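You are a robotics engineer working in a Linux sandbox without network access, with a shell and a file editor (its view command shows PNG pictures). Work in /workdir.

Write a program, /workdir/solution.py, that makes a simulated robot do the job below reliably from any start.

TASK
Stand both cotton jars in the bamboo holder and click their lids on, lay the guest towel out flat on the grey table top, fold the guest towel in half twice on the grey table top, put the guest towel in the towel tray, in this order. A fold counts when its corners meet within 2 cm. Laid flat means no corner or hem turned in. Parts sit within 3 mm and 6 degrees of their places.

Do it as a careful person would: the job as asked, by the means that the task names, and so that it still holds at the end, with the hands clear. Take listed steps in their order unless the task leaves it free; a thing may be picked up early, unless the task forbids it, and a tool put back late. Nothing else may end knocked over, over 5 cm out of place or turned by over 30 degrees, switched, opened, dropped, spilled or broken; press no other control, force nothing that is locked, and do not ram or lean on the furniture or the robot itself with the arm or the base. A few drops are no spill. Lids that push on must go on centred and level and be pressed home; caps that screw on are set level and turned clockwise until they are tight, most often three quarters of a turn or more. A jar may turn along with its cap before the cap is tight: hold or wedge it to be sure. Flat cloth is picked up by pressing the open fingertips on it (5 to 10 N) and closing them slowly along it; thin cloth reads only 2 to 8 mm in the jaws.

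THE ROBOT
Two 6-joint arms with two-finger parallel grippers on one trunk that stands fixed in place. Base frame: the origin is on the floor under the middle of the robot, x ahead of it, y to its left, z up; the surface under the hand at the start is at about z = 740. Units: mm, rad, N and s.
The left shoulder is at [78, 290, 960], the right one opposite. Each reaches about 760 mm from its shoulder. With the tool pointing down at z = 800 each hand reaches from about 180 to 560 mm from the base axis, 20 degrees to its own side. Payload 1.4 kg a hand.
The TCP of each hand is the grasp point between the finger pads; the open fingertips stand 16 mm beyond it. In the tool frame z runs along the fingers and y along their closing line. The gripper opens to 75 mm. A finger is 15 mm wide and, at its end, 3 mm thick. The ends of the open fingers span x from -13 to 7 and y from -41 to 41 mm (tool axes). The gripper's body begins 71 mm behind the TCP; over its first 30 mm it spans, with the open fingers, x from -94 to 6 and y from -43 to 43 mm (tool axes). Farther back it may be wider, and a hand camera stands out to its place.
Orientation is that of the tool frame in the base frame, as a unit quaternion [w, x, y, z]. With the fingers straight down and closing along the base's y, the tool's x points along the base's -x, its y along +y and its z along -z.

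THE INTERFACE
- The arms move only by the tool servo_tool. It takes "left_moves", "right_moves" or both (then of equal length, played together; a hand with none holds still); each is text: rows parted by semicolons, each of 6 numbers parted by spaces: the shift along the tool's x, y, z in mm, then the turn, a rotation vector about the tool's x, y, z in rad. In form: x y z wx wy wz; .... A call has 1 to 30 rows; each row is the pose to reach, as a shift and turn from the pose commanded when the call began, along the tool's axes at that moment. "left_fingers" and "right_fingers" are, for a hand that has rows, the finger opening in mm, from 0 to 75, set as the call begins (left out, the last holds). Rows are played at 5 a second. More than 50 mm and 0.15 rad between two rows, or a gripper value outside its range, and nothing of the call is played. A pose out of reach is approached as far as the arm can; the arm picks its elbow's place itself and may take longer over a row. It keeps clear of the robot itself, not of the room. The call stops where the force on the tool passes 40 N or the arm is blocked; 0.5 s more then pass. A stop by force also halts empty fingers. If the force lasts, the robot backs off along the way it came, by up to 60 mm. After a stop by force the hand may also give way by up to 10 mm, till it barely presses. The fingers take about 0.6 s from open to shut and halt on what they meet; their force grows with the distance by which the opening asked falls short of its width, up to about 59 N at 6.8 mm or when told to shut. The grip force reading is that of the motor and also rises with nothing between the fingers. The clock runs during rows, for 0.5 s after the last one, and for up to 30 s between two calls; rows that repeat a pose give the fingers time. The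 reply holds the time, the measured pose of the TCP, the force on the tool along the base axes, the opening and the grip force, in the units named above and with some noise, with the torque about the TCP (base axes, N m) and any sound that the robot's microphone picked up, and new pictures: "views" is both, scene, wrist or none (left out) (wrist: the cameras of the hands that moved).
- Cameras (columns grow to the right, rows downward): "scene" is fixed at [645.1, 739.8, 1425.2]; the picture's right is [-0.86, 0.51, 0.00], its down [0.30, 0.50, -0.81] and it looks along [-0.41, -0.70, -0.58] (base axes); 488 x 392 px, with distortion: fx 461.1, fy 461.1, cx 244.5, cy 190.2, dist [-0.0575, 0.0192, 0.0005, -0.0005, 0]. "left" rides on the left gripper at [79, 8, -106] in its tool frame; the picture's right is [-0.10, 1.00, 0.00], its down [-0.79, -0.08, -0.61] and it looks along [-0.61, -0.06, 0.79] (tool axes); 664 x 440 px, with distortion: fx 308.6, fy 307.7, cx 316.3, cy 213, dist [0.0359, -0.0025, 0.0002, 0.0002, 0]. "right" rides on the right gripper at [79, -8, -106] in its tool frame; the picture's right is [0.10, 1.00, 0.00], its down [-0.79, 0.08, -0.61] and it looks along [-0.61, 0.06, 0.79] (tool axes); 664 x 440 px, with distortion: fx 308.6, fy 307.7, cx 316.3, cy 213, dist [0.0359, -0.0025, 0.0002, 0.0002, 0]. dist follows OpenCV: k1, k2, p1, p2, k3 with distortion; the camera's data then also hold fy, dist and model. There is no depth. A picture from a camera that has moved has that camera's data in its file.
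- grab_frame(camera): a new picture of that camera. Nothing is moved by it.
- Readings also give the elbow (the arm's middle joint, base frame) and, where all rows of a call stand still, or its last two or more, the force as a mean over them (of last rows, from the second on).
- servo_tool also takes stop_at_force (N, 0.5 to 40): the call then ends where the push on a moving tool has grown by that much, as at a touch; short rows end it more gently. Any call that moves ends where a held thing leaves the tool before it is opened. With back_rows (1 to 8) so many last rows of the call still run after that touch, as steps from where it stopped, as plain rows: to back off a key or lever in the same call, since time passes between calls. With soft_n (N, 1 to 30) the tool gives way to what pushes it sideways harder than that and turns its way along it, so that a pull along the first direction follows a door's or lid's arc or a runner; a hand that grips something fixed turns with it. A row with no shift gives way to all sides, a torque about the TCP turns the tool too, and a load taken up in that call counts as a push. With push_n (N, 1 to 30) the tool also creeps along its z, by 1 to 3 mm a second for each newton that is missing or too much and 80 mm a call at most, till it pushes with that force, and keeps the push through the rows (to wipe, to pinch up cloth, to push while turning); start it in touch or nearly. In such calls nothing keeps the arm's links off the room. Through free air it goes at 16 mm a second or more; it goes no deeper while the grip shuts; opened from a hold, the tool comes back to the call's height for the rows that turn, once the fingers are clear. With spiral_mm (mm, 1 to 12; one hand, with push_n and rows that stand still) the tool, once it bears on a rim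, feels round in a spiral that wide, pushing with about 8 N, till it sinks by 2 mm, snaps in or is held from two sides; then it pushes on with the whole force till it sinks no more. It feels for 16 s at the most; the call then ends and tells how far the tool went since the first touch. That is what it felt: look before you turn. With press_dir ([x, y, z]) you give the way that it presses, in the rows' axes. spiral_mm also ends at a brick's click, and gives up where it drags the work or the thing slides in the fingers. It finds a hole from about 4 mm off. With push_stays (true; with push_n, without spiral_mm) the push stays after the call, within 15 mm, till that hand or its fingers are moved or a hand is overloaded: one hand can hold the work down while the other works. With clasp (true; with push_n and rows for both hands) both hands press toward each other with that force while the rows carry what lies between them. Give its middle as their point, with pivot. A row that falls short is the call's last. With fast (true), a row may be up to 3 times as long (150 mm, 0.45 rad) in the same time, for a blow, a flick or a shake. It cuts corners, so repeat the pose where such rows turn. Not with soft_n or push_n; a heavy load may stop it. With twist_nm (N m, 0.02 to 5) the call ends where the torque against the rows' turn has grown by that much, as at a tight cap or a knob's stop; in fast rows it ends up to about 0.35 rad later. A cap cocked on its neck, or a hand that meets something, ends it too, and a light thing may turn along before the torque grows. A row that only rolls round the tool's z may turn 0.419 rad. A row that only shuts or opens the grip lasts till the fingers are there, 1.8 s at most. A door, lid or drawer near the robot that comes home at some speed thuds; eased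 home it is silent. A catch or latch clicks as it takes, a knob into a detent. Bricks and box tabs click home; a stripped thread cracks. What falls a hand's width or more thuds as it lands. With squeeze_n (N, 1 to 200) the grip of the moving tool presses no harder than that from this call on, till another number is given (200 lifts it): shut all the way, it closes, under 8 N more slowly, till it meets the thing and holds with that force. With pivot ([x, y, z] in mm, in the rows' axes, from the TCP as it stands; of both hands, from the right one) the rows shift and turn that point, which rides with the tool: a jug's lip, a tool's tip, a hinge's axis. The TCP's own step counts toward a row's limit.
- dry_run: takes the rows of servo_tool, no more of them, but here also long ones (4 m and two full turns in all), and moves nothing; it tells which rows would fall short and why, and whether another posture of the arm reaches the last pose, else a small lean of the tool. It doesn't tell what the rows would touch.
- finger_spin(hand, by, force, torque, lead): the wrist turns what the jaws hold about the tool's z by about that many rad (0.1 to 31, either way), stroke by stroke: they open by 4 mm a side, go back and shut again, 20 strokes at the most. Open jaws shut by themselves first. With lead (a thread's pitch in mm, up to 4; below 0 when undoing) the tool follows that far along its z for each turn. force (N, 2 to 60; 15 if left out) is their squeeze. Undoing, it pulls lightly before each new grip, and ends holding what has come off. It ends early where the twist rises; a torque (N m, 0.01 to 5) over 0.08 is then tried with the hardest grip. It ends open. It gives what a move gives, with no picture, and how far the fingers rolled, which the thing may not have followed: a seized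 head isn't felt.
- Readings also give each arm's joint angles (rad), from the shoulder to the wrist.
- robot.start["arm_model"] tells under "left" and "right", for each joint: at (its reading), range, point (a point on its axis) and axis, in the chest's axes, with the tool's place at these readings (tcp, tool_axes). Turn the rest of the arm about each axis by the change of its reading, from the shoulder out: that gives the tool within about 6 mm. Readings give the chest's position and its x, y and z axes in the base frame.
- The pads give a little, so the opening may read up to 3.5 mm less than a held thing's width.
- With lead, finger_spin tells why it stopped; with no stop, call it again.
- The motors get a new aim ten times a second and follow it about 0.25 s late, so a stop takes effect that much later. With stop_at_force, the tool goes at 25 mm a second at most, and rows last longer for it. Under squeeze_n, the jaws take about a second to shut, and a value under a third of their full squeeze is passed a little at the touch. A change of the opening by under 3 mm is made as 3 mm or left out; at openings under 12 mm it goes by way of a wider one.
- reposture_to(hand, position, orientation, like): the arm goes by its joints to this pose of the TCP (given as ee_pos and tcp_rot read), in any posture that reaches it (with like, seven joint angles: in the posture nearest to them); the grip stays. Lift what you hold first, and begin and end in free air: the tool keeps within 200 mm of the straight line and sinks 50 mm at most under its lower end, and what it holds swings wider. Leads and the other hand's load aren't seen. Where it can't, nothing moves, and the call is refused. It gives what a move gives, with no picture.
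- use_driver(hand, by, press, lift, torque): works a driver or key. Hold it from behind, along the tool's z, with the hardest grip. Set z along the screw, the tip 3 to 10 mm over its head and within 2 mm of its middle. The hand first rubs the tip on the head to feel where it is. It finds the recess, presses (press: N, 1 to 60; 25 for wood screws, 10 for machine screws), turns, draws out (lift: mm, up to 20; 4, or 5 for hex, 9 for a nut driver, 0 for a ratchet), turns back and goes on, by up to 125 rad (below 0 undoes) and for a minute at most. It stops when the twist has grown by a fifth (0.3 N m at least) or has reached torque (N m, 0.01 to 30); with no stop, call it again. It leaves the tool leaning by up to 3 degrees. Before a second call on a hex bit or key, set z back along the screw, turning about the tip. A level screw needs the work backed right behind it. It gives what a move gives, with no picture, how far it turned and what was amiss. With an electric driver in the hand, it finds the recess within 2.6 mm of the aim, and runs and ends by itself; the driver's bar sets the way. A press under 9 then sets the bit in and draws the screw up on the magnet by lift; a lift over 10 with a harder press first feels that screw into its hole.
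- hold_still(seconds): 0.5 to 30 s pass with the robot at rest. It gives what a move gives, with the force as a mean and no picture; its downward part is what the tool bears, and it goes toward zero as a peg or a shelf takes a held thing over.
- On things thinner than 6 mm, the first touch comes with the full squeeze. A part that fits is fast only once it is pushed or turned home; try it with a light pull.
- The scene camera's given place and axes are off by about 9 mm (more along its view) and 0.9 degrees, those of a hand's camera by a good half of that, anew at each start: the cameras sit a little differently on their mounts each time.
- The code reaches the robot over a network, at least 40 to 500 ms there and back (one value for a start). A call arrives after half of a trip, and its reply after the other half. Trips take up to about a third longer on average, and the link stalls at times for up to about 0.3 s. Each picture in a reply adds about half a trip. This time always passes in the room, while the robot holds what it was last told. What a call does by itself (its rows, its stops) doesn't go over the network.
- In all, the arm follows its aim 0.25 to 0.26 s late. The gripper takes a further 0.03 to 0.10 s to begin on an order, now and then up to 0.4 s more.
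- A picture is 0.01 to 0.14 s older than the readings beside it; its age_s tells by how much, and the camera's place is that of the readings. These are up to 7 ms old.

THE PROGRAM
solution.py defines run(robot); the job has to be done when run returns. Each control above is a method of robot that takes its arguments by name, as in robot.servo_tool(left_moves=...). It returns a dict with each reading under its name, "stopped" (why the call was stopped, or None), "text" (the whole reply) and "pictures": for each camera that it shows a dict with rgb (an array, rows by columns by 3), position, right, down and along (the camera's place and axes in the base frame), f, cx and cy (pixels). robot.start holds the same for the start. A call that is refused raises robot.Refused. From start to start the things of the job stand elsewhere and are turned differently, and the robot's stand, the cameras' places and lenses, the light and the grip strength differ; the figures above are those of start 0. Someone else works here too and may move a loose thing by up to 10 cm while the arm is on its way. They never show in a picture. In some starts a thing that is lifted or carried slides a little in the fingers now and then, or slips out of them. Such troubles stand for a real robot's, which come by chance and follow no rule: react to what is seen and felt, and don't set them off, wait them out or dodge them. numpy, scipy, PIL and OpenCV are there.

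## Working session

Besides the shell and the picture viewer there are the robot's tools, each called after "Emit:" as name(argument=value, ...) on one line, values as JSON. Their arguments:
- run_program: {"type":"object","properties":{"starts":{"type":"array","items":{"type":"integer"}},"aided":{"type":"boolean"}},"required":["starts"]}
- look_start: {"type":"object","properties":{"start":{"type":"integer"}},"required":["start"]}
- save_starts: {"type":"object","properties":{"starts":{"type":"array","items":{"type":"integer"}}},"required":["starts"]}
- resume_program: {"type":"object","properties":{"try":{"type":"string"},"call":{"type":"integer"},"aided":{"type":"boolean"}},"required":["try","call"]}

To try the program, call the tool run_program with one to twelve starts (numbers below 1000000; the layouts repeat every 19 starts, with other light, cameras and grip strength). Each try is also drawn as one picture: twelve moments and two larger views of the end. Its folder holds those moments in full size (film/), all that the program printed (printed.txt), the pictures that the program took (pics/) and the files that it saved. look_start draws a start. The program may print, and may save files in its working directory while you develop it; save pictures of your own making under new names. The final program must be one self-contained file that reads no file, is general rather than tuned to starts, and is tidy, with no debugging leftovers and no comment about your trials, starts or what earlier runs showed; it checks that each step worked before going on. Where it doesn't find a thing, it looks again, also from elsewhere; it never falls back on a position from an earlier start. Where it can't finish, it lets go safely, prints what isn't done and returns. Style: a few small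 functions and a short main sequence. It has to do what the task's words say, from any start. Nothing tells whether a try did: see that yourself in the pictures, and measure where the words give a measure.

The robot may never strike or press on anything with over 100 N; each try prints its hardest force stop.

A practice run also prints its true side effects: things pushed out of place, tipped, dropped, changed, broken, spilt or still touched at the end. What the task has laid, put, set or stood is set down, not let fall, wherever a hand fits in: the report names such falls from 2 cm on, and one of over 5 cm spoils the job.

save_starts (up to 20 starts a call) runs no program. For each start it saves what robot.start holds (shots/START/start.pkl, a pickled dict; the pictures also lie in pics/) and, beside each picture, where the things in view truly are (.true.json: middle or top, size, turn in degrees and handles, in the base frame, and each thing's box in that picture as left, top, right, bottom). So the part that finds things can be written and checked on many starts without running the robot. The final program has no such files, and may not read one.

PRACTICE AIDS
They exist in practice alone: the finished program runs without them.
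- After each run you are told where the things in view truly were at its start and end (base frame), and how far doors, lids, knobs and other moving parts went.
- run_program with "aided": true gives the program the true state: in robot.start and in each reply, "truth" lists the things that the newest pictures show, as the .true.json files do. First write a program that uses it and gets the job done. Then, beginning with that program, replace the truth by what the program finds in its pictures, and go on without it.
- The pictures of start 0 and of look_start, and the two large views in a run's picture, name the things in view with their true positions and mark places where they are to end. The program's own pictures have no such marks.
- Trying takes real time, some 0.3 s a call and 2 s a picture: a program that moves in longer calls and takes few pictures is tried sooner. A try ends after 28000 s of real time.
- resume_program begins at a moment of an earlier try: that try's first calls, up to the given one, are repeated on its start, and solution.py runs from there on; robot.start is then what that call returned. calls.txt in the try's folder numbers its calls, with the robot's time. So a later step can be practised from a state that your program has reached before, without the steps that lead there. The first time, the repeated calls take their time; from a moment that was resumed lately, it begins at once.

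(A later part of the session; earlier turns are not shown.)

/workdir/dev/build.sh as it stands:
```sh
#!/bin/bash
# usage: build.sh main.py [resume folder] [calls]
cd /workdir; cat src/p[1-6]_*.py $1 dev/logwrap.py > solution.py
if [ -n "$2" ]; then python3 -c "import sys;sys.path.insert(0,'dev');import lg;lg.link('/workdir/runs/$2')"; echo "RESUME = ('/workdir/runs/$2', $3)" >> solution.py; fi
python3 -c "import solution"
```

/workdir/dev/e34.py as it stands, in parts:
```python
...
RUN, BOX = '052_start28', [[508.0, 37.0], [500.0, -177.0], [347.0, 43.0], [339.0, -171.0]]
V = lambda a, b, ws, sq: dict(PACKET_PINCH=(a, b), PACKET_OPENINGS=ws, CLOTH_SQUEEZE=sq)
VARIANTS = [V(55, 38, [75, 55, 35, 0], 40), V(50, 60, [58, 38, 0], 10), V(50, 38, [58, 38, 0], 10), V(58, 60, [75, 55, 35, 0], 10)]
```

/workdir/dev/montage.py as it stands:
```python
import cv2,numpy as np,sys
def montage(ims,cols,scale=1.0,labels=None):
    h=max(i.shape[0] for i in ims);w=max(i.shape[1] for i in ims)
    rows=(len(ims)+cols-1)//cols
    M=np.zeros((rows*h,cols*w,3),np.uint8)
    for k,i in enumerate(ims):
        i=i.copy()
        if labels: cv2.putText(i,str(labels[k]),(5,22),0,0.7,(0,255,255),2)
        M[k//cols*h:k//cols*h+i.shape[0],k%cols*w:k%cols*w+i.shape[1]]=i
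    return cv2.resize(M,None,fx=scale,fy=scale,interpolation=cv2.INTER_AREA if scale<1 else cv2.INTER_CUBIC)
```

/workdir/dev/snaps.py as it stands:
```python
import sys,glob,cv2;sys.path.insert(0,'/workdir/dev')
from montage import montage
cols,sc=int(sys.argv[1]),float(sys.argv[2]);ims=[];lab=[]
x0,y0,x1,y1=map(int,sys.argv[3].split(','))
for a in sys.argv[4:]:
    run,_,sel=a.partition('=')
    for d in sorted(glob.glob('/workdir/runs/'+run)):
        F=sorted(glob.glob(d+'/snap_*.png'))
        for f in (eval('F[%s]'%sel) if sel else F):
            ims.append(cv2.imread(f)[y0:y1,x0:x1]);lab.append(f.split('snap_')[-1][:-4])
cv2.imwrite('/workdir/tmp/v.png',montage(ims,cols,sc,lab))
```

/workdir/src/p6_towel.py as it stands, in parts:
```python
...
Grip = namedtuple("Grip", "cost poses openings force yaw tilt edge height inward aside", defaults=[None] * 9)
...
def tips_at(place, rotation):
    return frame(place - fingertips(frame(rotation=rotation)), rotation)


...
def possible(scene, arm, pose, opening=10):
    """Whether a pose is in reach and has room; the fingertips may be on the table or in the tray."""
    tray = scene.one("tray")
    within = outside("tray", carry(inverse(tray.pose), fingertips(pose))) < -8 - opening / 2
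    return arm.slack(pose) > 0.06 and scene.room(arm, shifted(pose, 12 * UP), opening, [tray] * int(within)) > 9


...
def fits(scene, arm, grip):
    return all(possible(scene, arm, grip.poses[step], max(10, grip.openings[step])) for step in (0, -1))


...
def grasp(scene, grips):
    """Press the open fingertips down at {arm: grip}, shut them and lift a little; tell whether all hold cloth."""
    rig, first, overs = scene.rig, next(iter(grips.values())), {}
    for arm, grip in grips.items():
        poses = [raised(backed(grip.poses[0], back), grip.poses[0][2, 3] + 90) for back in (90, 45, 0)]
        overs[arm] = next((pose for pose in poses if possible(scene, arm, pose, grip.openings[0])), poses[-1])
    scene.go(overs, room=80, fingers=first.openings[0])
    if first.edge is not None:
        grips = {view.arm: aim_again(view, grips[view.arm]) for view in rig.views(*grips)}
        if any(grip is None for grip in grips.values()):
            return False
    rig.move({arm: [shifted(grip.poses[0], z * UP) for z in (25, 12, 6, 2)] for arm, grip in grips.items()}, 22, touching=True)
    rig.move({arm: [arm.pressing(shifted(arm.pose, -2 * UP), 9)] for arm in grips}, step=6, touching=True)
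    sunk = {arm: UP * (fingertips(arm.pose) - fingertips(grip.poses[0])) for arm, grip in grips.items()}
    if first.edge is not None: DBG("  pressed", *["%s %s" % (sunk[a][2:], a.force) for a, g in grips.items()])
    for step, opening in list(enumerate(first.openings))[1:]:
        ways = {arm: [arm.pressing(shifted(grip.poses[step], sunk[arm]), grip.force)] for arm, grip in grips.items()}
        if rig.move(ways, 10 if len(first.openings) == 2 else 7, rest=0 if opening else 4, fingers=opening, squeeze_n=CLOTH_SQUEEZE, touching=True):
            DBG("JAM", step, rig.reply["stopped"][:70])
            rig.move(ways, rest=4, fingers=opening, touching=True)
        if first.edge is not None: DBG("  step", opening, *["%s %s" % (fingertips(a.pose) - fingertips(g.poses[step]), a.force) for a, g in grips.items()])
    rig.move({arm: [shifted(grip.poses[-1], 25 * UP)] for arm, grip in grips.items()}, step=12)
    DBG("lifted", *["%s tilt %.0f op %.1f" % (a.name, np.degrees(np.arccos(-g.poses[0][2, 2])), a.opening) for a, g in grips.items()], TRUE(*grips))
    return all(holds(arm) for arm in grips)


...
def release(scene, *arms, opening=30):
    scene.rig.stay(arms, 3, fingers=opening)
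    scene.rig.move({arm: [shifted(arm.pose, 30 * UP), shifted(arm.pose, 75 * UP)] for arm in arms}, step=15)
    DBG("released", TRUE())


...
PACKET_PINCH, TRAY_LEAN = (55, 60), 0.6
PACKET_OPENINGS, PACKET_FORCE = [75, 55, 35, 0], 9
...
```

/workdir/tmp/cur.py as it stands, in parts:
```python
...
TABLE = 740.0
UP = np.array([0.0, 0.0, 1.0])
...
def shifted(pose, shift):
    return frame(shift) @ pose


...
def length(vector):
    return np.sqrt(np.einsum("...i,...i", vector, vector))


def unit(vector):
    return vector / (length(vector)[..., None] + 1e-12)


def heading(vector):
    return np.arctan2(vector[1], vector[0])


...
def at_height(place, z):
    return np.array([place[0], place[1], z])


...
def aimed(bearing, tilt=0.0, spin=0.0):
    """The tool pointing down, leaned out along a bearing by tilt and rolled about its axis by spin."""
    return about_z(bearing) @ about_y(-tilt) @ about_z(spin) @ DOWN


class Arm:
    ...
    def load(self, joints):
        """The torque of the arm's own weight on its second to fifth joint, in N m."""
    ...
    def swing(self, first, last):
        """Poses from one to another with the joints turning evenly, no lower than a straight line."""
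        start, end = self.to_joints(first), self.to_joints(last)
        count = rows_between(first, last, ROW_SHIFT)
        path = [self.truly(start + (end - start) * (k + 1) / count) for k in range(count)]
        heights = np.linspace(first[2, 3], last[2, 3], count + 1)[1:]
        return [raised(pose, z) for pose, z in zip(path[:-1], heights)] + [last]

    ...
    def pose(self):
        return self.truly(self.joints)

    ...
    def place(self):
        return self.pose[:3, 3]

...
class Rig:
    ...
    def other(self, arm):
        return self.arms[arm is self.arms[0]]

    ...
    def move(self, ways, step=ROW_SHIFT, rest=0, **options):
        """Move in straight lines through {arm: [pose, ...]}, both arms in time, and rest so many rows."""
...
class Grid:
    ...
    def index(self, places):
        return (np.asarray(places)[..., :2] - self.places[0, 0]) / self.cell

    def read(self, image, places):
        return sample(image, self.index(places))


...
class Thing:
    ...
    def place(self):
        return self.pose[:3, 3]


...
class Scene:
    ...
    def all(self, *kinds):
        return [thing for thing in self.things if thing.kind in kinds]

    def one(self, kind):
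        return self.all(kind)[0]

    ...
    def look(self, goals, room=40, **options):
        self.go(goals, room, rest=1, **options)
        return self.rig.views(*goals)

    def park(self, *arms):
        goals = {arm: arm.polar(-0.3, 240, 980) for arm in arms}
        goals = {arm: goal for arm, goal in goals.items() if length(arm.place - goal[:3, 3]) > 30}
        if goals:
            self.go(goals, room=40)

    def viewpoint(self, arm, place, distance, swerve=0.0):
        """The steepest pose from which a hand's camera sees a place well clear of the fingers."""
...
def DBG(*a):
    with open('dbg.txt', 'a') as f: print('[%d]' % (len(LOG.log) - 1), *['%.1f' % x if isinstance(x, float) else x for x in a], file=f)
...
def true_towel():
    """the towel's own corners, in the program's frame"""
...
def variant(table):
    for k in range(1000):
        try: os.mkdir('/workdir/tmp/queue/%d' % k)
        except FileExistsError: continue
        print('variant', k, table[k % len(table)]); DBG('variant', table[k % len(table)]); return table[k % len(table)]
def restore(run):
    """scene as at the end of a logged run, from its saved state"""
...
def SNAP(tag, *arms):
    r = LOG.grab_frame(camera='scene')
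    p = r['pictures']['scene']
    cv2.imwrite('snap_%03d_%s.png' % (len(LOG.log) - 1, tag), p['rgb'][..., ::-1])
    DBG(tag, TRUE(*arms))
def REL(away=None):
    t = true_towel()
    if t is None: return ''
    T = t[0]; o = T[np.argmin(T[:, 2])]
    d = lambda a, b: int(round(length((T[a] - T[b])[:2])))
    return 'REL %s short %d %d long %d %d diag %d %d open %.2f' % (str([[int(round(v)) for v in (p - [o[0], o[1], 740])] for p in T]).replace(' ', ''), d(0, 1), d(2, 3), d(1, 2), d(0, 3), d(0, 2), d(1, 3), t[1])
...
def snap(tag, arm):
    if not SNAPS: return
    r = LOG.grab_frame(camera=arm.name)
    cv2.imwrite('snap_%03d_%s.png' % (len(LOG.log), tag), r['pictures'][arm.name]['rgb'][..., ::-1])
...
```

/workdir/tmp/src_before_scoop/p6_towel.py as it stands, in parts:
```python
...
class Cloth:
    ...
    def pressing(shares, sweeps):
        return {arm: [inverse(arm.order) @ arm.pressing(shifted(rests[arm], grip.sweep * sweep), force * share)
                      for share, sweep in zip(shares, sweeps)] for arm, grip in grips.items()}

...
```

```bash
cd /workdir; grep -h -E "lifted|JAM" runs/0{53,54,55,56,59,60,61,62}_start28/dbg.txt | cut -c1-170; python3 - <<'EOF'
import pickle,numpy as np
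np.set_printoptions(precision=1,suppress=True)
for run in ('055','059','062'):
    L=pickle.load(open('runs/%s_start28/log.pkl'%run,'rb'))
    for i,(n,k,r) in enumerate(L[:11]):
        if i>2 and 'right_ee_pos' in r: print(run,i,k.get('right_fingers'),np.array(r['right_ee_pos']),np.array(r['right_ft_force']),r['right_opening'],r['right_finger_force'],r.get('stopped') or '')
EOF
```

```text
[8] lifted right tilt 0 op 16.8 [[479,-126,743],[482,-130,751],[485,-138,755],[490,-138,770]] 0.2 r[445,-120,771]
[6] JAM 2 stopped in row 1 (right hand): the held thing left the tool; the comma
[9] lifted right tilt 0 op 16.8 [[475,-127,743],[478,-132,748],[480,-140,753],[486,-139,766]] 0.19 r[443,-122,768]
[8] lifted right tilt 0 op 18.4 [[483,-125,755],[483,-130,758],[484,-139,760],[486,-143,773]] 0.21 r[443,-122,771]
[6] JAM 2 stopped in row 1 (right hand): the held thing left the tool; the comma
[9] lifted right tilt 0 op 18.0 [[481,-125,756],[481,-129,757],[483,-140,760],[486,-140,772]] 0.2 r[442,-123,769]
[6] JAM 2 stopped in row 1 (right hand): the held thing left the tool; the comma
[9] lifted right tilt 0 op 12.4 [[483,-136,743],[483,-135,748],[491,-130,753],[491,-129,764]] 0.22 r[463,-120,769]
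[7] lifted right tilt 0 op 15.6 [[486,-159,748],[488,-140,753],[492,-145,757],[484,-153,771]] 0.24 r[444,-127,770]
[7] lifted right tilt 0 op 15.2 [[486,-164,743],[486,-167,749],[490,-153,754],[491,-149,760]] 0.25 r[465,-127,769]
[8] lifted right tilt 0 op 25.2 [[489,-133,743],[489,-138,746],[491,-142,751],[492,-139,763]] 0.22 r[444,-116,771]
055 3 None [ 447.8 -120.8  769.8] [-2.6 -1.3  6.6] 75.2 0.0 
055 4 None [ 448.3 -122.   768.1] [-4.  -1.3  8.9] 75.2 0.1 
055 5 55 [ 447.8 -120.   767.8] [-1.4  0.  10.1] 55.2 2.6 
055 6 35 [ 446.8 -120.5  767.9] [3.2 1.1 9.8] 35.2 7.0 
055 7 0 [ 445.6 -118.9  769.8] [-4.4 -0.6 11.7] 18.8 34.1 
055 8 None [ 446.7 -120.   787.2] [ 0.3  0.2 -1.2] 18.4 31.9 
055 9 None [453.3 -70.3 969.7] [9.9 2.9 2.5] 18.0 31.0 
055 10 None [ 308.6 -403.6  968.7] [ 3.3 -0.1  0.2] 16.8 38.4 
059 3 None [ 467.4 -120.5  769.8] [-7.2 -2.9  6.4] 74.8 0.1 
059 4 None [ 467.6 -121.3  767.6] [-3.1  0.1 10.5] 74.8 0.1 
059 5 55 [ 467.5 -119.6  767.3] [ 6.1  1.7 11. ] 55.2 2.4 
059 6 35 [ 465.8 -117.5  770.5] [ 1.3 -0.5  4.7] 33.6 2.8 stopped in row 1 (right hand): the held thing left the tool; the commanded pose is now the measured one
059 7 35 [ 465.9 -117.7  767. ] [ 5.1  1.6 12.5] 33.6 2.2 
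059 8 0 [ 464.7 -117.1  767.8] [ 3.2  1.3 14.2] 15.2 33.5 
059 9 None [ 466.2 -118.4  785.9] [ 0.7 -1.  -1.3] 12.4 43.3 
059 10 None [470.4 -69.4 967.3] [ 1.   0.4 -1.4] 12.0 40.3 
062 3 None [ 448.  -115.1  770.3] [-2.1 -1.3  6.2] 75.2 0.1 
062 4 None [ 448.6 -115.7  768.5] [-6.6 -1.6  9.3] 75.2 0.1 
062 5 55 [ 447.8 -114.8  768.4] [5.4 1.2 8.3] 67.2 1.9 
062 6 35 [ 447.5 -114.9  768.6] [-4.2 -1.8  9.4] 35.2 5.2 
062 7 0 [ 447.4 -114.6  768.8] [-3.8 -1.4  9.2] 30.4 6.2 
062 8 None [ 447.3 -113.6  787.6] [-3.1 -1.4 -0.9] 25.2 4.5 
062 9 75 [ 485.9 -422.6  885.2] [ 2.2 -0.8  0.4] 74.8 0.1 
062 10 None [ 485.9 -422.6  885.2] [ 2.8 -0.5 -0.7] 74.8 0.1 
```

```bash
cd /workdir; cat > dev/e35.py <<'EOF'
def packet():
    box = np.array(BOX, float); T = true_towel()[0][:, :2].mean(0)
    k = length(box - T).argmin(); others = [j for j in np.argsort(length(box - box[k]))][1:3]
    return box[k], unit(box[others[0]] - box[k]), unit(box[others[1]] - box[k])
def run(robot):
    rig, scene = restore(RUN); V = variant(VARIANTS); arm = rig.arms[1]; tray = scene.one('tray')
    corner, across, inward = packet(); centre = corner + V['a'] * inward + V['b'] * across
    found = None
    for spin, lie in itertools.product((0, np.pi), (tray.pose[:2, 1], -tray.pose[:2, 1])):
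        pinch = tips_at(at_height(centre, TABLE + 9), aimed(heading(inward) + spin))
        grip = Grip(0, [pinch] * len(V['ws']), V['ws'], V['F'], heading(inward) + spin, 0)
        way = [tips_at(at_height(tray.place[:2] + (ahead + V['a'] - 107) * lie, TABLE + h), aimed(heading(lie) + spin)) for ahead, h in V['way']]
        if fits(scene, arm, grip) and all(possible(scene, arm, p) for p in way): found = found or (grip, way)
    grip, way = found
    scene.park(rig.other(arm))
    ok = grasp(scene, {arm: grip}); DBG('grasped', ok, arm.opening, REL())
    rig.move({arm: [tips_at(at_height(centre + V['way'][0][0] * inward, TABLE + V['way'][0][1]), grip.poses[0][:3, :3])]}, step=15, rest=2)
    DBG('hanging', arm.opening, REL()); SNAP('h', arm)
    rig.move({arm: arm.swing(arm.aim, way[0])}, step=22, rest=4)
    rig.move({arm: way[1:]}, step=12)
    DBG('down', arm.opening, REL()); SNAP('d', arm)
    release(scene, arm, opening=75)
    scene.look({arm: scene.viewpoint(arm, tray.place, 280)}, room=60, fingers=75); snap('e', arm)
    DBG('TRAY', REL())
RUN, BOX = '052_start28', [[508.0, 37.0], [500.0, -177.0], [347.0, 43.0], [339.0, -171.0]]
BASE = dict(a=100, b=75, ws=[75, 55, 35, 0], F=10, way=[(0, 130), (0, 32)])
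VARIANTS = [BASE, dict(BASE, a=55, way=[(70, 185), (65, 130), (0, 60), (0, 32)])]
EOF
rm -rf tmp/queue; mkdir tmp/queue; dev/build.sh dev/e35.py
```

```text
(no output)
```

Emit:
resume_program(try="052_start28", call=146, aided=true)

```text
start 28: the program ran to its end; ended at 363 s after 19 calls; force stops 0; side effects: none; picture: runs/063_start28/film.png
truly, at the start (base frame, mm): bamboo holder middle [525.0, 292.0, 750.0], turned -91.0 degrees; cotton bud jar middle [339.0, 170.0, 775.0], turned 154.0 degrees; cotton pad jar middle [630.0, 260.0, 775.0], turned 59.0 degrees; bamboo lid middle [412.0, 359.0, 754.0], turned -68.0 degrees; bamboo lid middle [436.0, 237.0, 754.0], turned -45.0 degrees; guest towel middle [453.0, -78.0, 759.0], its own corners [[406.0, -113.0, 743.0], [519.0, -169.0, 743.0], [523.0, 89.0, 743.0], [333.0, -101.0, 762.0]], 35% lying open; grey table top top [588.0, -50.0, 740.0], turned -90.0 degrees; tray top [438.0, -425.0, 746.0], turned -90.0 degrees
truly, at the end (base frame, mm): bamboo holder middle [525.0, 291.0, 750.0], turned -91.0 degrees; cotton bud jar middle [526.0, 333.0, 783.0], turned -177.0 degrees; cotton pad jar middle [523.0, 247.0, 783.0], turned 56.0 degrees; bamboo lid middle [523.0, 247.0, 826.0], turned -84.0 degrees; bamboo lid middle [526.0, 333.0, 826.0], turned -31.0 degrees; guest towel middle [450.0, -396.0, 764.0], its own corners [[533.0, -284.0, 747.0], [345.0, -467.0, 749.0], [331.0, -457.0, 753.0], [340.0, -474.0, 755.0]], 28% lying open; grey table top top [588.0, -50.0, 740.0], turned -90.0 degrees; tray top [438.0, -425.0, 746.0], turned -90.0 degrees; towel tray middle [438.0, -425.0, 752.0], turned -90.0 degrees; box of nitrile gloves middle [838.0, -550.0, 773.0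], turned -84.0 degrees
variant 0 {'a': 100, 'b': 75, 'ws': [75, 55, 35, 0], 'F': 10, 'way': [(0, 130), (0, 32)]}
calls 20 clock None real 96
```

Emit:
resume_program(try="052_start28", call=146, aided=true)

```text
start 28: the program ran to its end; ended at 367 s after 19 calls; force stops 0; side effects: none; picture: runs/064_start28/film.png
truly, at the start (base frame, mm): bamboo holder middle [525.0, 292.0, 750.0], turned -91.0 degrees; cotton bud jar middle [339.0, 170.0, 775.0], turned 154.0 degrees; cotton pad jar middle [630.0, 260.0, 775.0], turned 59.0 degrees; bamboo lid middle [412.0, 359.0, 754.0], turned -68.0 degrees; bamboo lid middle [436.0, 237.0, 754.0], turned -45.0 degrees; guest towel middle [453.0, -78.0, 759.0], its own corners [[406.0, -113.0, 743.0], [519.0, -169.0, 743.0], [523.0, 89.0, 743.0], [333.0, -101.0, 762.0]], 35% lying open; grey table top top [588.0, -50.0, 740.0], turned -90.0 degrees; tray top [438.0, -425.0, 746.0], turned -90.0 degrees
truly, at the end (base frame, mm): bamboo holder middle [525.0, 291.0, 750.0], turned -91.0 degrees; cotton bud jar middle [526.0, 333.0, 783.0], turned -177.0 degrees; cotton pad jar middle [523.0, 247.0, 783.0], turned 56.0 degrees; bamboo lid middle [523.0, 247.0, 826.0], turned -84.0 degrees; bamboo lid middle [526.0, 333.0, 826.0], turned -31.0 degrees; guest towel middle [449.0, -422.0, 766.0], its own corners [[526.0, -383.0, 749.0], [534.0, -373.0, 750.0], [540.0, -376.0, 753.0], [535.0, -368.0, 759.0]], 22% lying open; grey table top top [588.0, -50.0, 740.0], turned -90.0 degrees; tray top [438.0, -425.0, 746.0], turned -90.0 degrees; towel tray middle [438.0, -425.0, 752.0], turned -90.0 degrees; box of nitrile gloves middle [838.0, -550.0, 773.0], turned -84.0 degrees
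variant 1 {'a': 55, 'b': 75, 'ws': [75, 55, 35, 0], 'F': 10, 'way': [(70, 185), (65, 130), (0, 60), (0, 32)]}
calls 20 clock None real 96
```

```bash
cd /workdir; grep -h -E "lifted|hanging|down|TRAY R" runs/0{63,64}_start28/dbg.txt | cut -c1-150;  python3 - <<'EOF'
import sys,glob,cv2;sys.path.insert(0,'dev')
from montage import montage
ims=[]
for r in ('063','064'):
    for f in sorted(glob.glob('runs/%s_start28/snap*'%r)):
        im=cv2.imread(f); ims.append(cv2.resize(im[50:230,90:330] if im.shape[1]<500 else im[:345,100:560],(480,360),interpolation=cv2.INTER_CUBIC))
cv2.imwrite('tmp/v.png',montage(ims,3,1,['']*len(ims)))
EOF
```

```text
[9] lifted right tilt 0 op 14.0 [[483,-161,743],[479,-160,749],[481,-162,754],[485,-156,757]] 0.23 r[428,-75,769]
[10] hanging 14.0 REL [[0,0,7],[-54,1,72],[-55,-4,81],[-47,0,88]] short 54 9 long 5 47 diag 55 7 open 0.19
[13] down 11.2 REL [[175,191,10],[0,0,9],[-13,11,11],[-4,3,15]] short 259 12 long 17 260 diag 260 5 open 0.26
[19] TRAY REL [[0,0,7],[-189,-182,9],[-203,-172,13],[-194,-189,15]] short 262 19 long 17 271 diag 266 9 open 0.28
[9] lifted right tilt 0 op 15.2 [[451,-169,743],[455,-171,752],[460,-174,755],[464,-165,761]] 0.21 r[425,-120,770]
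[10] hanging 15.2 REL [[0,0,106],[11,3,114],[15,-1,121],[19,7,127]] short 11 9 long 6 20 diag 15 9 open 0.13
[13] down 12.8 REL [[0,0,14],[7,3,18],[13,-1,22],[5,0,31]] short 8 8 long 7 5 diag 13 4 open 0.19
[19] TRAY REL [[0,0,9],[8,10,10],[14,7,13],[9,15,19]] short 13 9 long 7 17 diag 16 5 open 0.22
```

View /workdir/tmp/v.png

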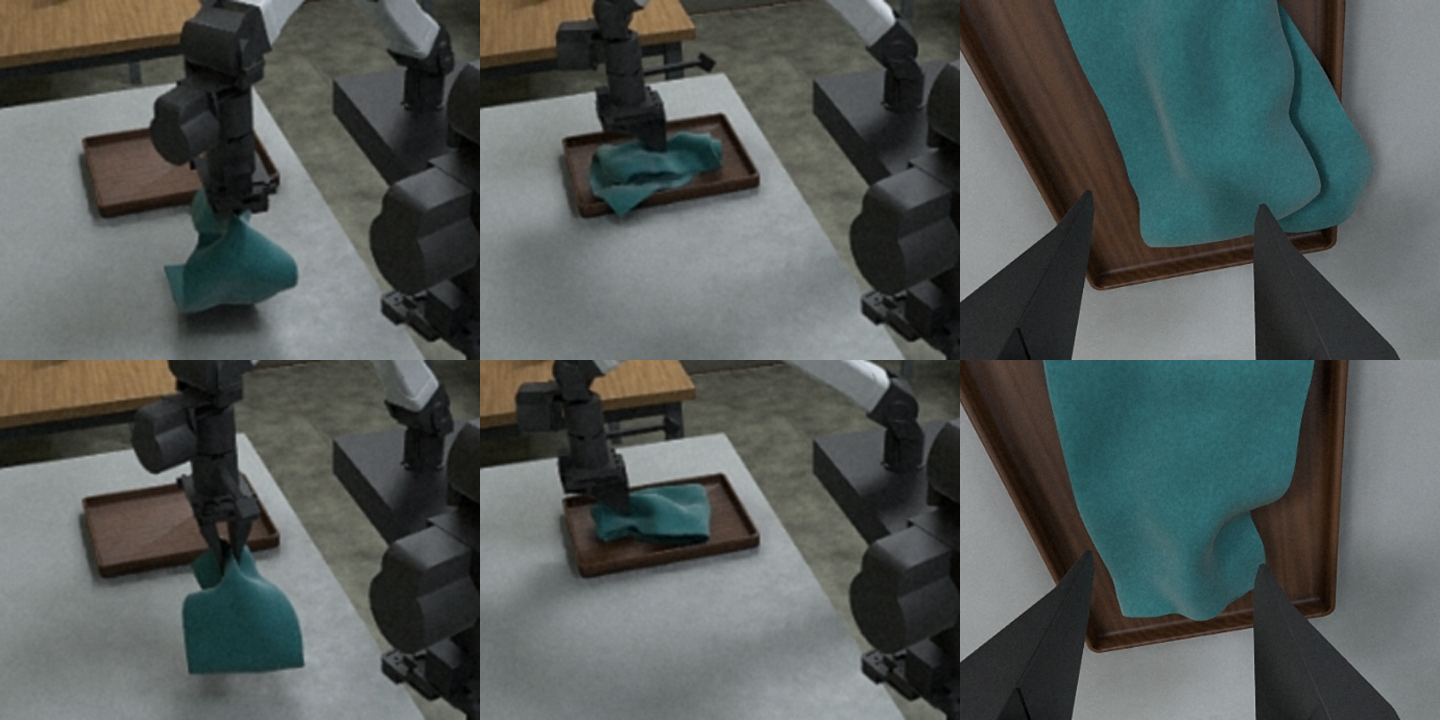

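```bash
cd /workdir; python3 - <<'EOF'
s=open('dev/e34.py').read()
s=s[:s.index('V = lambda')]+'''V = lambda a, b, ws, F: dict(PACKET_PINCH=(a, b), PACKET_OPENINGS=ws, PACKET_FORCE=F)
VARIANTS = [V(55, 38, [75, 55, 35, 0], 20), V(50, 60, [58, 38, 0], 20), V(58, 60, [75, 55, 35, 0], 20)]
'''
open('dev/e34.py','w').write(s)
s=open('src/p6_towel.py').read()
s=s.replace("arm.pressing(shifted(arm.pose, -2 * UP), 9)]","arm.pressing(shifted(arm.pose, -2 * UP), max(9, first.force) if first.edge is None else 9)]")
open('src/p6_towel.py','w').write(s)
EOF
rm -rf tmp/queue; mkdir tmp/queue; dev/build.sh dev/e34.py
```

```text
(no output)
```

Emit:
resume_program(try="052_start28", call=146, aided=true)

```text
start 28: the program ran to its end; ended at 372 s after 18 calls; force stops 0; side effects: none; picture: runs/065_start28/film.png
truly, at the start (base frame, mm): bamboo holder middle [525.0, 292.0, 750.0], turned -91.0 degrees; cotton bud jar middle [339.0, 170.0, 775.0], turned 154.0 degrees; cotton pad jar middle [630.0, 260.0, 775.0], turned 59.0 degrees; bamboo lid middle [412.0, 359.0, 754.0], turned -68.0 degrees; bamboo lid middle [436.0, 237.0, 754.0], turned -45.0 degrees; guest towel middle [453.0, -78.0, 759.0], its own corners [[406.0, -113.0, 743.0], [519.0, -169.0, 743.0], [523.0, 89.0, 743.0], [333.0, -101.0, 762.0]], 35% lying open; grey table top top [588.0, -50.0, 740.0], turned -90.0 degrees; tray top [438.0, -425.0, 746.0], turned -90.0 degrees
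truly, at the end (base frame, mm): bamboo holder middle [525.0, 291.0, 750.0], turned -91.0 degrees; cotton bud jar middle [526.0, 333.0, 783.0], turned -177.0 degrees; cotton pad jar middle [523.0, 247.0, 783.0], turned 56.0 degrees; bamboo lid middle [523.0, 247.0, 826.0], turned -84.0 degrees; bamboo lid middle [526.0, 333.0, 826.0], turned -31.0 degrees; guest towel middle [425.0, -413.0, 764.0], its own corners [[404.0, -344.0, 749.0], [501.0, -385.0, 749.0], [552.0, -394.0, 753.0], [551.0, -386.0, 764.0]], 25% lying open; grey table top top [588.0, -50.0, 740.0], turned -90.0 degrees; tray top [438.0, -425.0, 746.0], turned -90.0 degrees; towel tray middle [438.0, -425.0, 752.0], turned -90.0 degrees; box of nitrile gloves middle [838.0, -550.0, 773.0], turned -84.0 degrees
variant 0 {'PACKET_PINCH': (55, 38), 'PACKET_OPENINGS': [75, 55, 35, 0], 'PACKET_FORCE': 20}
calls 19 clock None real 112
```

Emit:
resume_program(try="052_start28", call=146, aided=true)

```text
start 28: the program ran to its end; ended at 370 s after 16 calls; force stops 0; side effects: none; picture: runs/066_start28/film.png
truly, at the start (base frame, mm): bamboo holder middle [525.0, 292.0, 750.0], turned -91.0 degrees; cotton bud jar middle [339.0, 170.0, 775.0], turned 154.0 degrees; cotton pad jar middle [630.0, 260.0, 775.0], turned 59.0 degrees; bamboo lid middle [412.0, 359.0, 754.0], turned -68.0 degrees; bamboo lid middle [436.0, 237.0, 754.0], turned -45.0 degrees; guest towel middle [453.0, -78.0, 759.0], its own corners [[406.0, -113.0, 743.0], [519.0, -169.0, 743.0], [523.0, 89.0, 743.0], [333.0, -101.0, 762.0]], 35% lying open; grey table top top [588.0, -50.0, 740.0], turned -90.0 degrees; tray top [438.0, -425.0, 746.0], turned -90.0 degrees
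truly, at the end (base frame, mm): bamboo holder middle [525.0, 291.0, 750.0], turned -91.0 degrees; cotton bud jar middle [526.0, 333.0, 783.0], turned -177.0 degrees; cotton pad jar middle [523.0, 247.0, 783.0], turned 56.0 degrees; bamboo lid middle [523.0, 247.0, 826.0], turned -84.0 degrees; bamboo lid middle [526.0, 333.0, 826.0], turned -31.0 degrees; guest towel middle [404.0, -359.0, 758.0], its own corners [[463.0, -226.0, 743.0], [438.0, -251.0, 743.0], [535.0, -386.0, 749.0], [526.0, -379.0, 756.0]], 38% lying open; grey table top top [588.0, -50.0, 740.0], turned -90.0 degrees; tray top [438.0, -425.0, 746.0], turned -90.0 degrees; towel tray middle [438.0, -425.0, 752.0], turned -90.0 degrees; box of nitrile gloves middle [838.0, -550.0, 773.0], turned -84.0 degrees
variant 1 {'PACKET_PINCH': (50, 60), 'PACKET_OPENINGS': [58, 38, 0], 'PACKET_FORCE': 20}
calls 17 clock None real 79
```

Emit:
resume_program(try="052_start28", call=146, aided=true)

```text
start 28: the program ran to its end; ended at 371 s after 18 calls; force stops 0; side effects: none; picture: runs/067_start28/film.png
truly, at the start (base frame, mm): bamboo holder middle [525.0, 292.0, 750.0], turned -91.0 degrees; cotton bud jar middle [339.0, 170.0, 775.0], turned 154.0 degrees; cotton pad jar middle [630.0, 260.0, 775.0], turned 59.0 degrees; bamboo lid middle [412.0, 359.0, 754.0], turned -68.0 degrees; bamboo lid middle [436.0, 237.0, 754.0], turned -45.0 degrees; guest towel middle [453.0, -78.0, 759.0], its own corners [[406.0, -113.0, 743.0], [519.0, -169.0, 743.0], [523.0, 89.0, 743.0], [333.0, -101.0, 762.0]], 35% lying open; grey table top top [588.0, -50.0, 740.0], turned -90.0 degrees; tray top [438.0, -425.0, 746.0], turned -90.0 degrees
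truly, at the end (base frame, mm): bamboo holder middle [525.0, 291.0, 750.0], turned -91.0 degrees; cotton bud jar middle [526.0, 333.0, 783.0], turned -177.0 degrees; cotton pad jar middle [523.0, 247.0, 783.0], turned 56.0 degrees; bamboo lid middle [523.0, 247.0, 826.0], turned -84.0 degrees; bamboo lid middle [526.0, 333.0, 826.0], turned -31.0 degrees; guest towel middle [452.0, -433.0, 763.0], its own corners [[518.0, -378.0, 749.0], [559.0, -398.0, 751.0], [561.0, -390.0, 765.0], [553.0, -380.0, 777.0]], 24% lying open; grey table top top [588.0, -50.0, 740.0], turned -90.0 degrees; tray top [438.0, -425.0, 746.0], turned -90.0 degrees; towel tray middle [438.0, -425.0, 752.0], turned -90.0 degrees; box of nitrile gloves middle [838.0, -550.0, 773.0], turned -84.0 degrees
variant 2 {'PACKET_PINCH': (58, 60), 'PACKET_OPENINGS': [75, 55, 35, 0], 'PACKET_FORCE': 20}
calls 19 clock None real 122
```

```bash
cd /workdir; grep -h -E "JAM|lifted|hanging|down|TRAY R" runs/0{65,66,67}_start28/dbg.txt | cut -c1-150;  python3 dev/snaps.py 3 1 100,0,564,340 '06[5-7]_start28'
```

```text
[8] lifted right tilt 0 op 13.2 [[479,-168,746],[484,-133,750],[490,-131,756],[492,-130,765]] 0.23 r[465,-119,771]
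[9] hanging 12.4 REL [[0,0,3],[76,102,181],[83,99,191],[82,94,197]] short 127 5 long 8 124 diag 129 10 open 0.16
[12] down 12.0 REL [[-85,40,9],[0,0,8],[1,20,25],[2,18,32]] short 94 2 long 20 90 diag 88 18 open 0.21 
[18] TRAY REL [[0,0,9],[97,-42,9],[148,-51,13],[147,-43,24]] short 105 8 long 52 153 diag 156 50 open 0.25
[7] lifted right tilt 0 op 10.4 [[484,-170,746],[483,-173,752],[490,-149,753],[489,-145,764]] 0.24 r[445,-125,773]
[8] hanging 10.4 REL [[0,0,7],[-1,-3,12],[30,116,191],[24,107,208]] short 3 11 long 123 109 diag 120 113 open 0.20
[11] down 8.0 REL [[0,0,3],[-25,-25,3],[40,-140,11],[34,-139,36]] short 35 6 long 133 143 diag 146 129 open 0.34 
[16] TRAY REL [[0,0,3],[-25,-25,3],[71,-160,9],[62,-153,16]] short 35 11 long 166 165 diag 175 155 open 0.38
[5] JAM 1 stopped in row 1 (right hand): the held thing left the tool; the comma
[9] lifted right tilt 0 op 17.2 [[484,-140,743],[484,-144,748],[485,-146,753],[486,-142,763]] 0.21 r[442,-116,767]
[10] hanging 16.8 REL [[0,0,173],[-1,-6,180],[0,-10,187],[-1,-12,204]] short 6 2 long 4 12 diag 10 6 open 0.11
[13] down 14.0 REL [[0,0,14],[-2,2,21],[-6,4,32],[-19,9,47]] short 3 14 long 4 21 diag 7 18 open 0.20 
[18] TRAY REL [[0,0,9],[41,-20,11],[43,-12,25],[35,-2,37]] short 46 13 long 8 35 diag 45 19 open 0.24
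```

```bash
cd /workdir; wc -l src/*.py; ls dev tmp | head -120
```

```text
  247 src/p1_geometry.py
   87 src/p2_motion.py
  300 src/p3_vision.py
  308 src/p4_scene.py
  342 src/p5_jars.py
  694 src/p6_towel.py
 1978 total
dev:
base.py
both.sh
build.sh
cal.py
cal0.py
calls.py
cam.py
collect.py
e1.py
e10.py
e11.py
e12.py
e13.py
e14.py
e15.py
e16.py
e17.py
e18.py
e19.py
e2.py
e20.py
e21.py
e22.py
e23.py
e24.py
e25.py
e3.py
e30.py
e31.py
e32.py
e33.py
e34.py
e35.py
e4.py
e5.py
e6.py
e7.py
e8.py
e9.py
edge.py
errfit.py
fitdims.py
fitset.py
forces.py
gripfit.py
kin0.py
lg.py
lib8.py
logwrap.py
mkstate.py
mock.py
mock2.py
mock3.py
montage.py
p6_old.py
pair.sh
replay.py
showlog.py
snaps.py
stack.py
sum.py
three.sh
tops.py
truepose.py
truepose2.py
tsurvey.py
vw.py
x1.py
x2.py
x3.py
x4.py
x5.py

tmp:
a.txt
b.txt
cal0.pkl
cal1.pkl
cal2.pkl
cal3.pkl
cal4.pkl
cal5.pkl
cal6.pkl
cal7.pkl
cal8.pkl
cal9.pkl
cur.py
fits_017_start0.pkl
fits_017_start1.pkl
fits_017_start11.pkl
fits_017_start15.pkl
fits_017_start16.pkl
fits_017_start18.pkl
fits_017_start3.pkl
fits_017_start5.pkl
fits_018_start10.pkl
fits_018_start12.pkl
fits_018_start13.pkl
fits_018_start14.pkl
fits_018_start17.pkl
fits_018_start18.pkl
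fits_018_start2.pkl
fits_018_start37.pkl
fits_018_start4.pkl
fits_018_start6.pkl
fits_018_start7.pkl
fits_018_start8.pkl
grip.pkl
helda.pkl
heldb.pkl
jarset.pkl
list.txt
m.py
m0.png
m12.png
mock
o1.txt
p3_bak.py
queue
```

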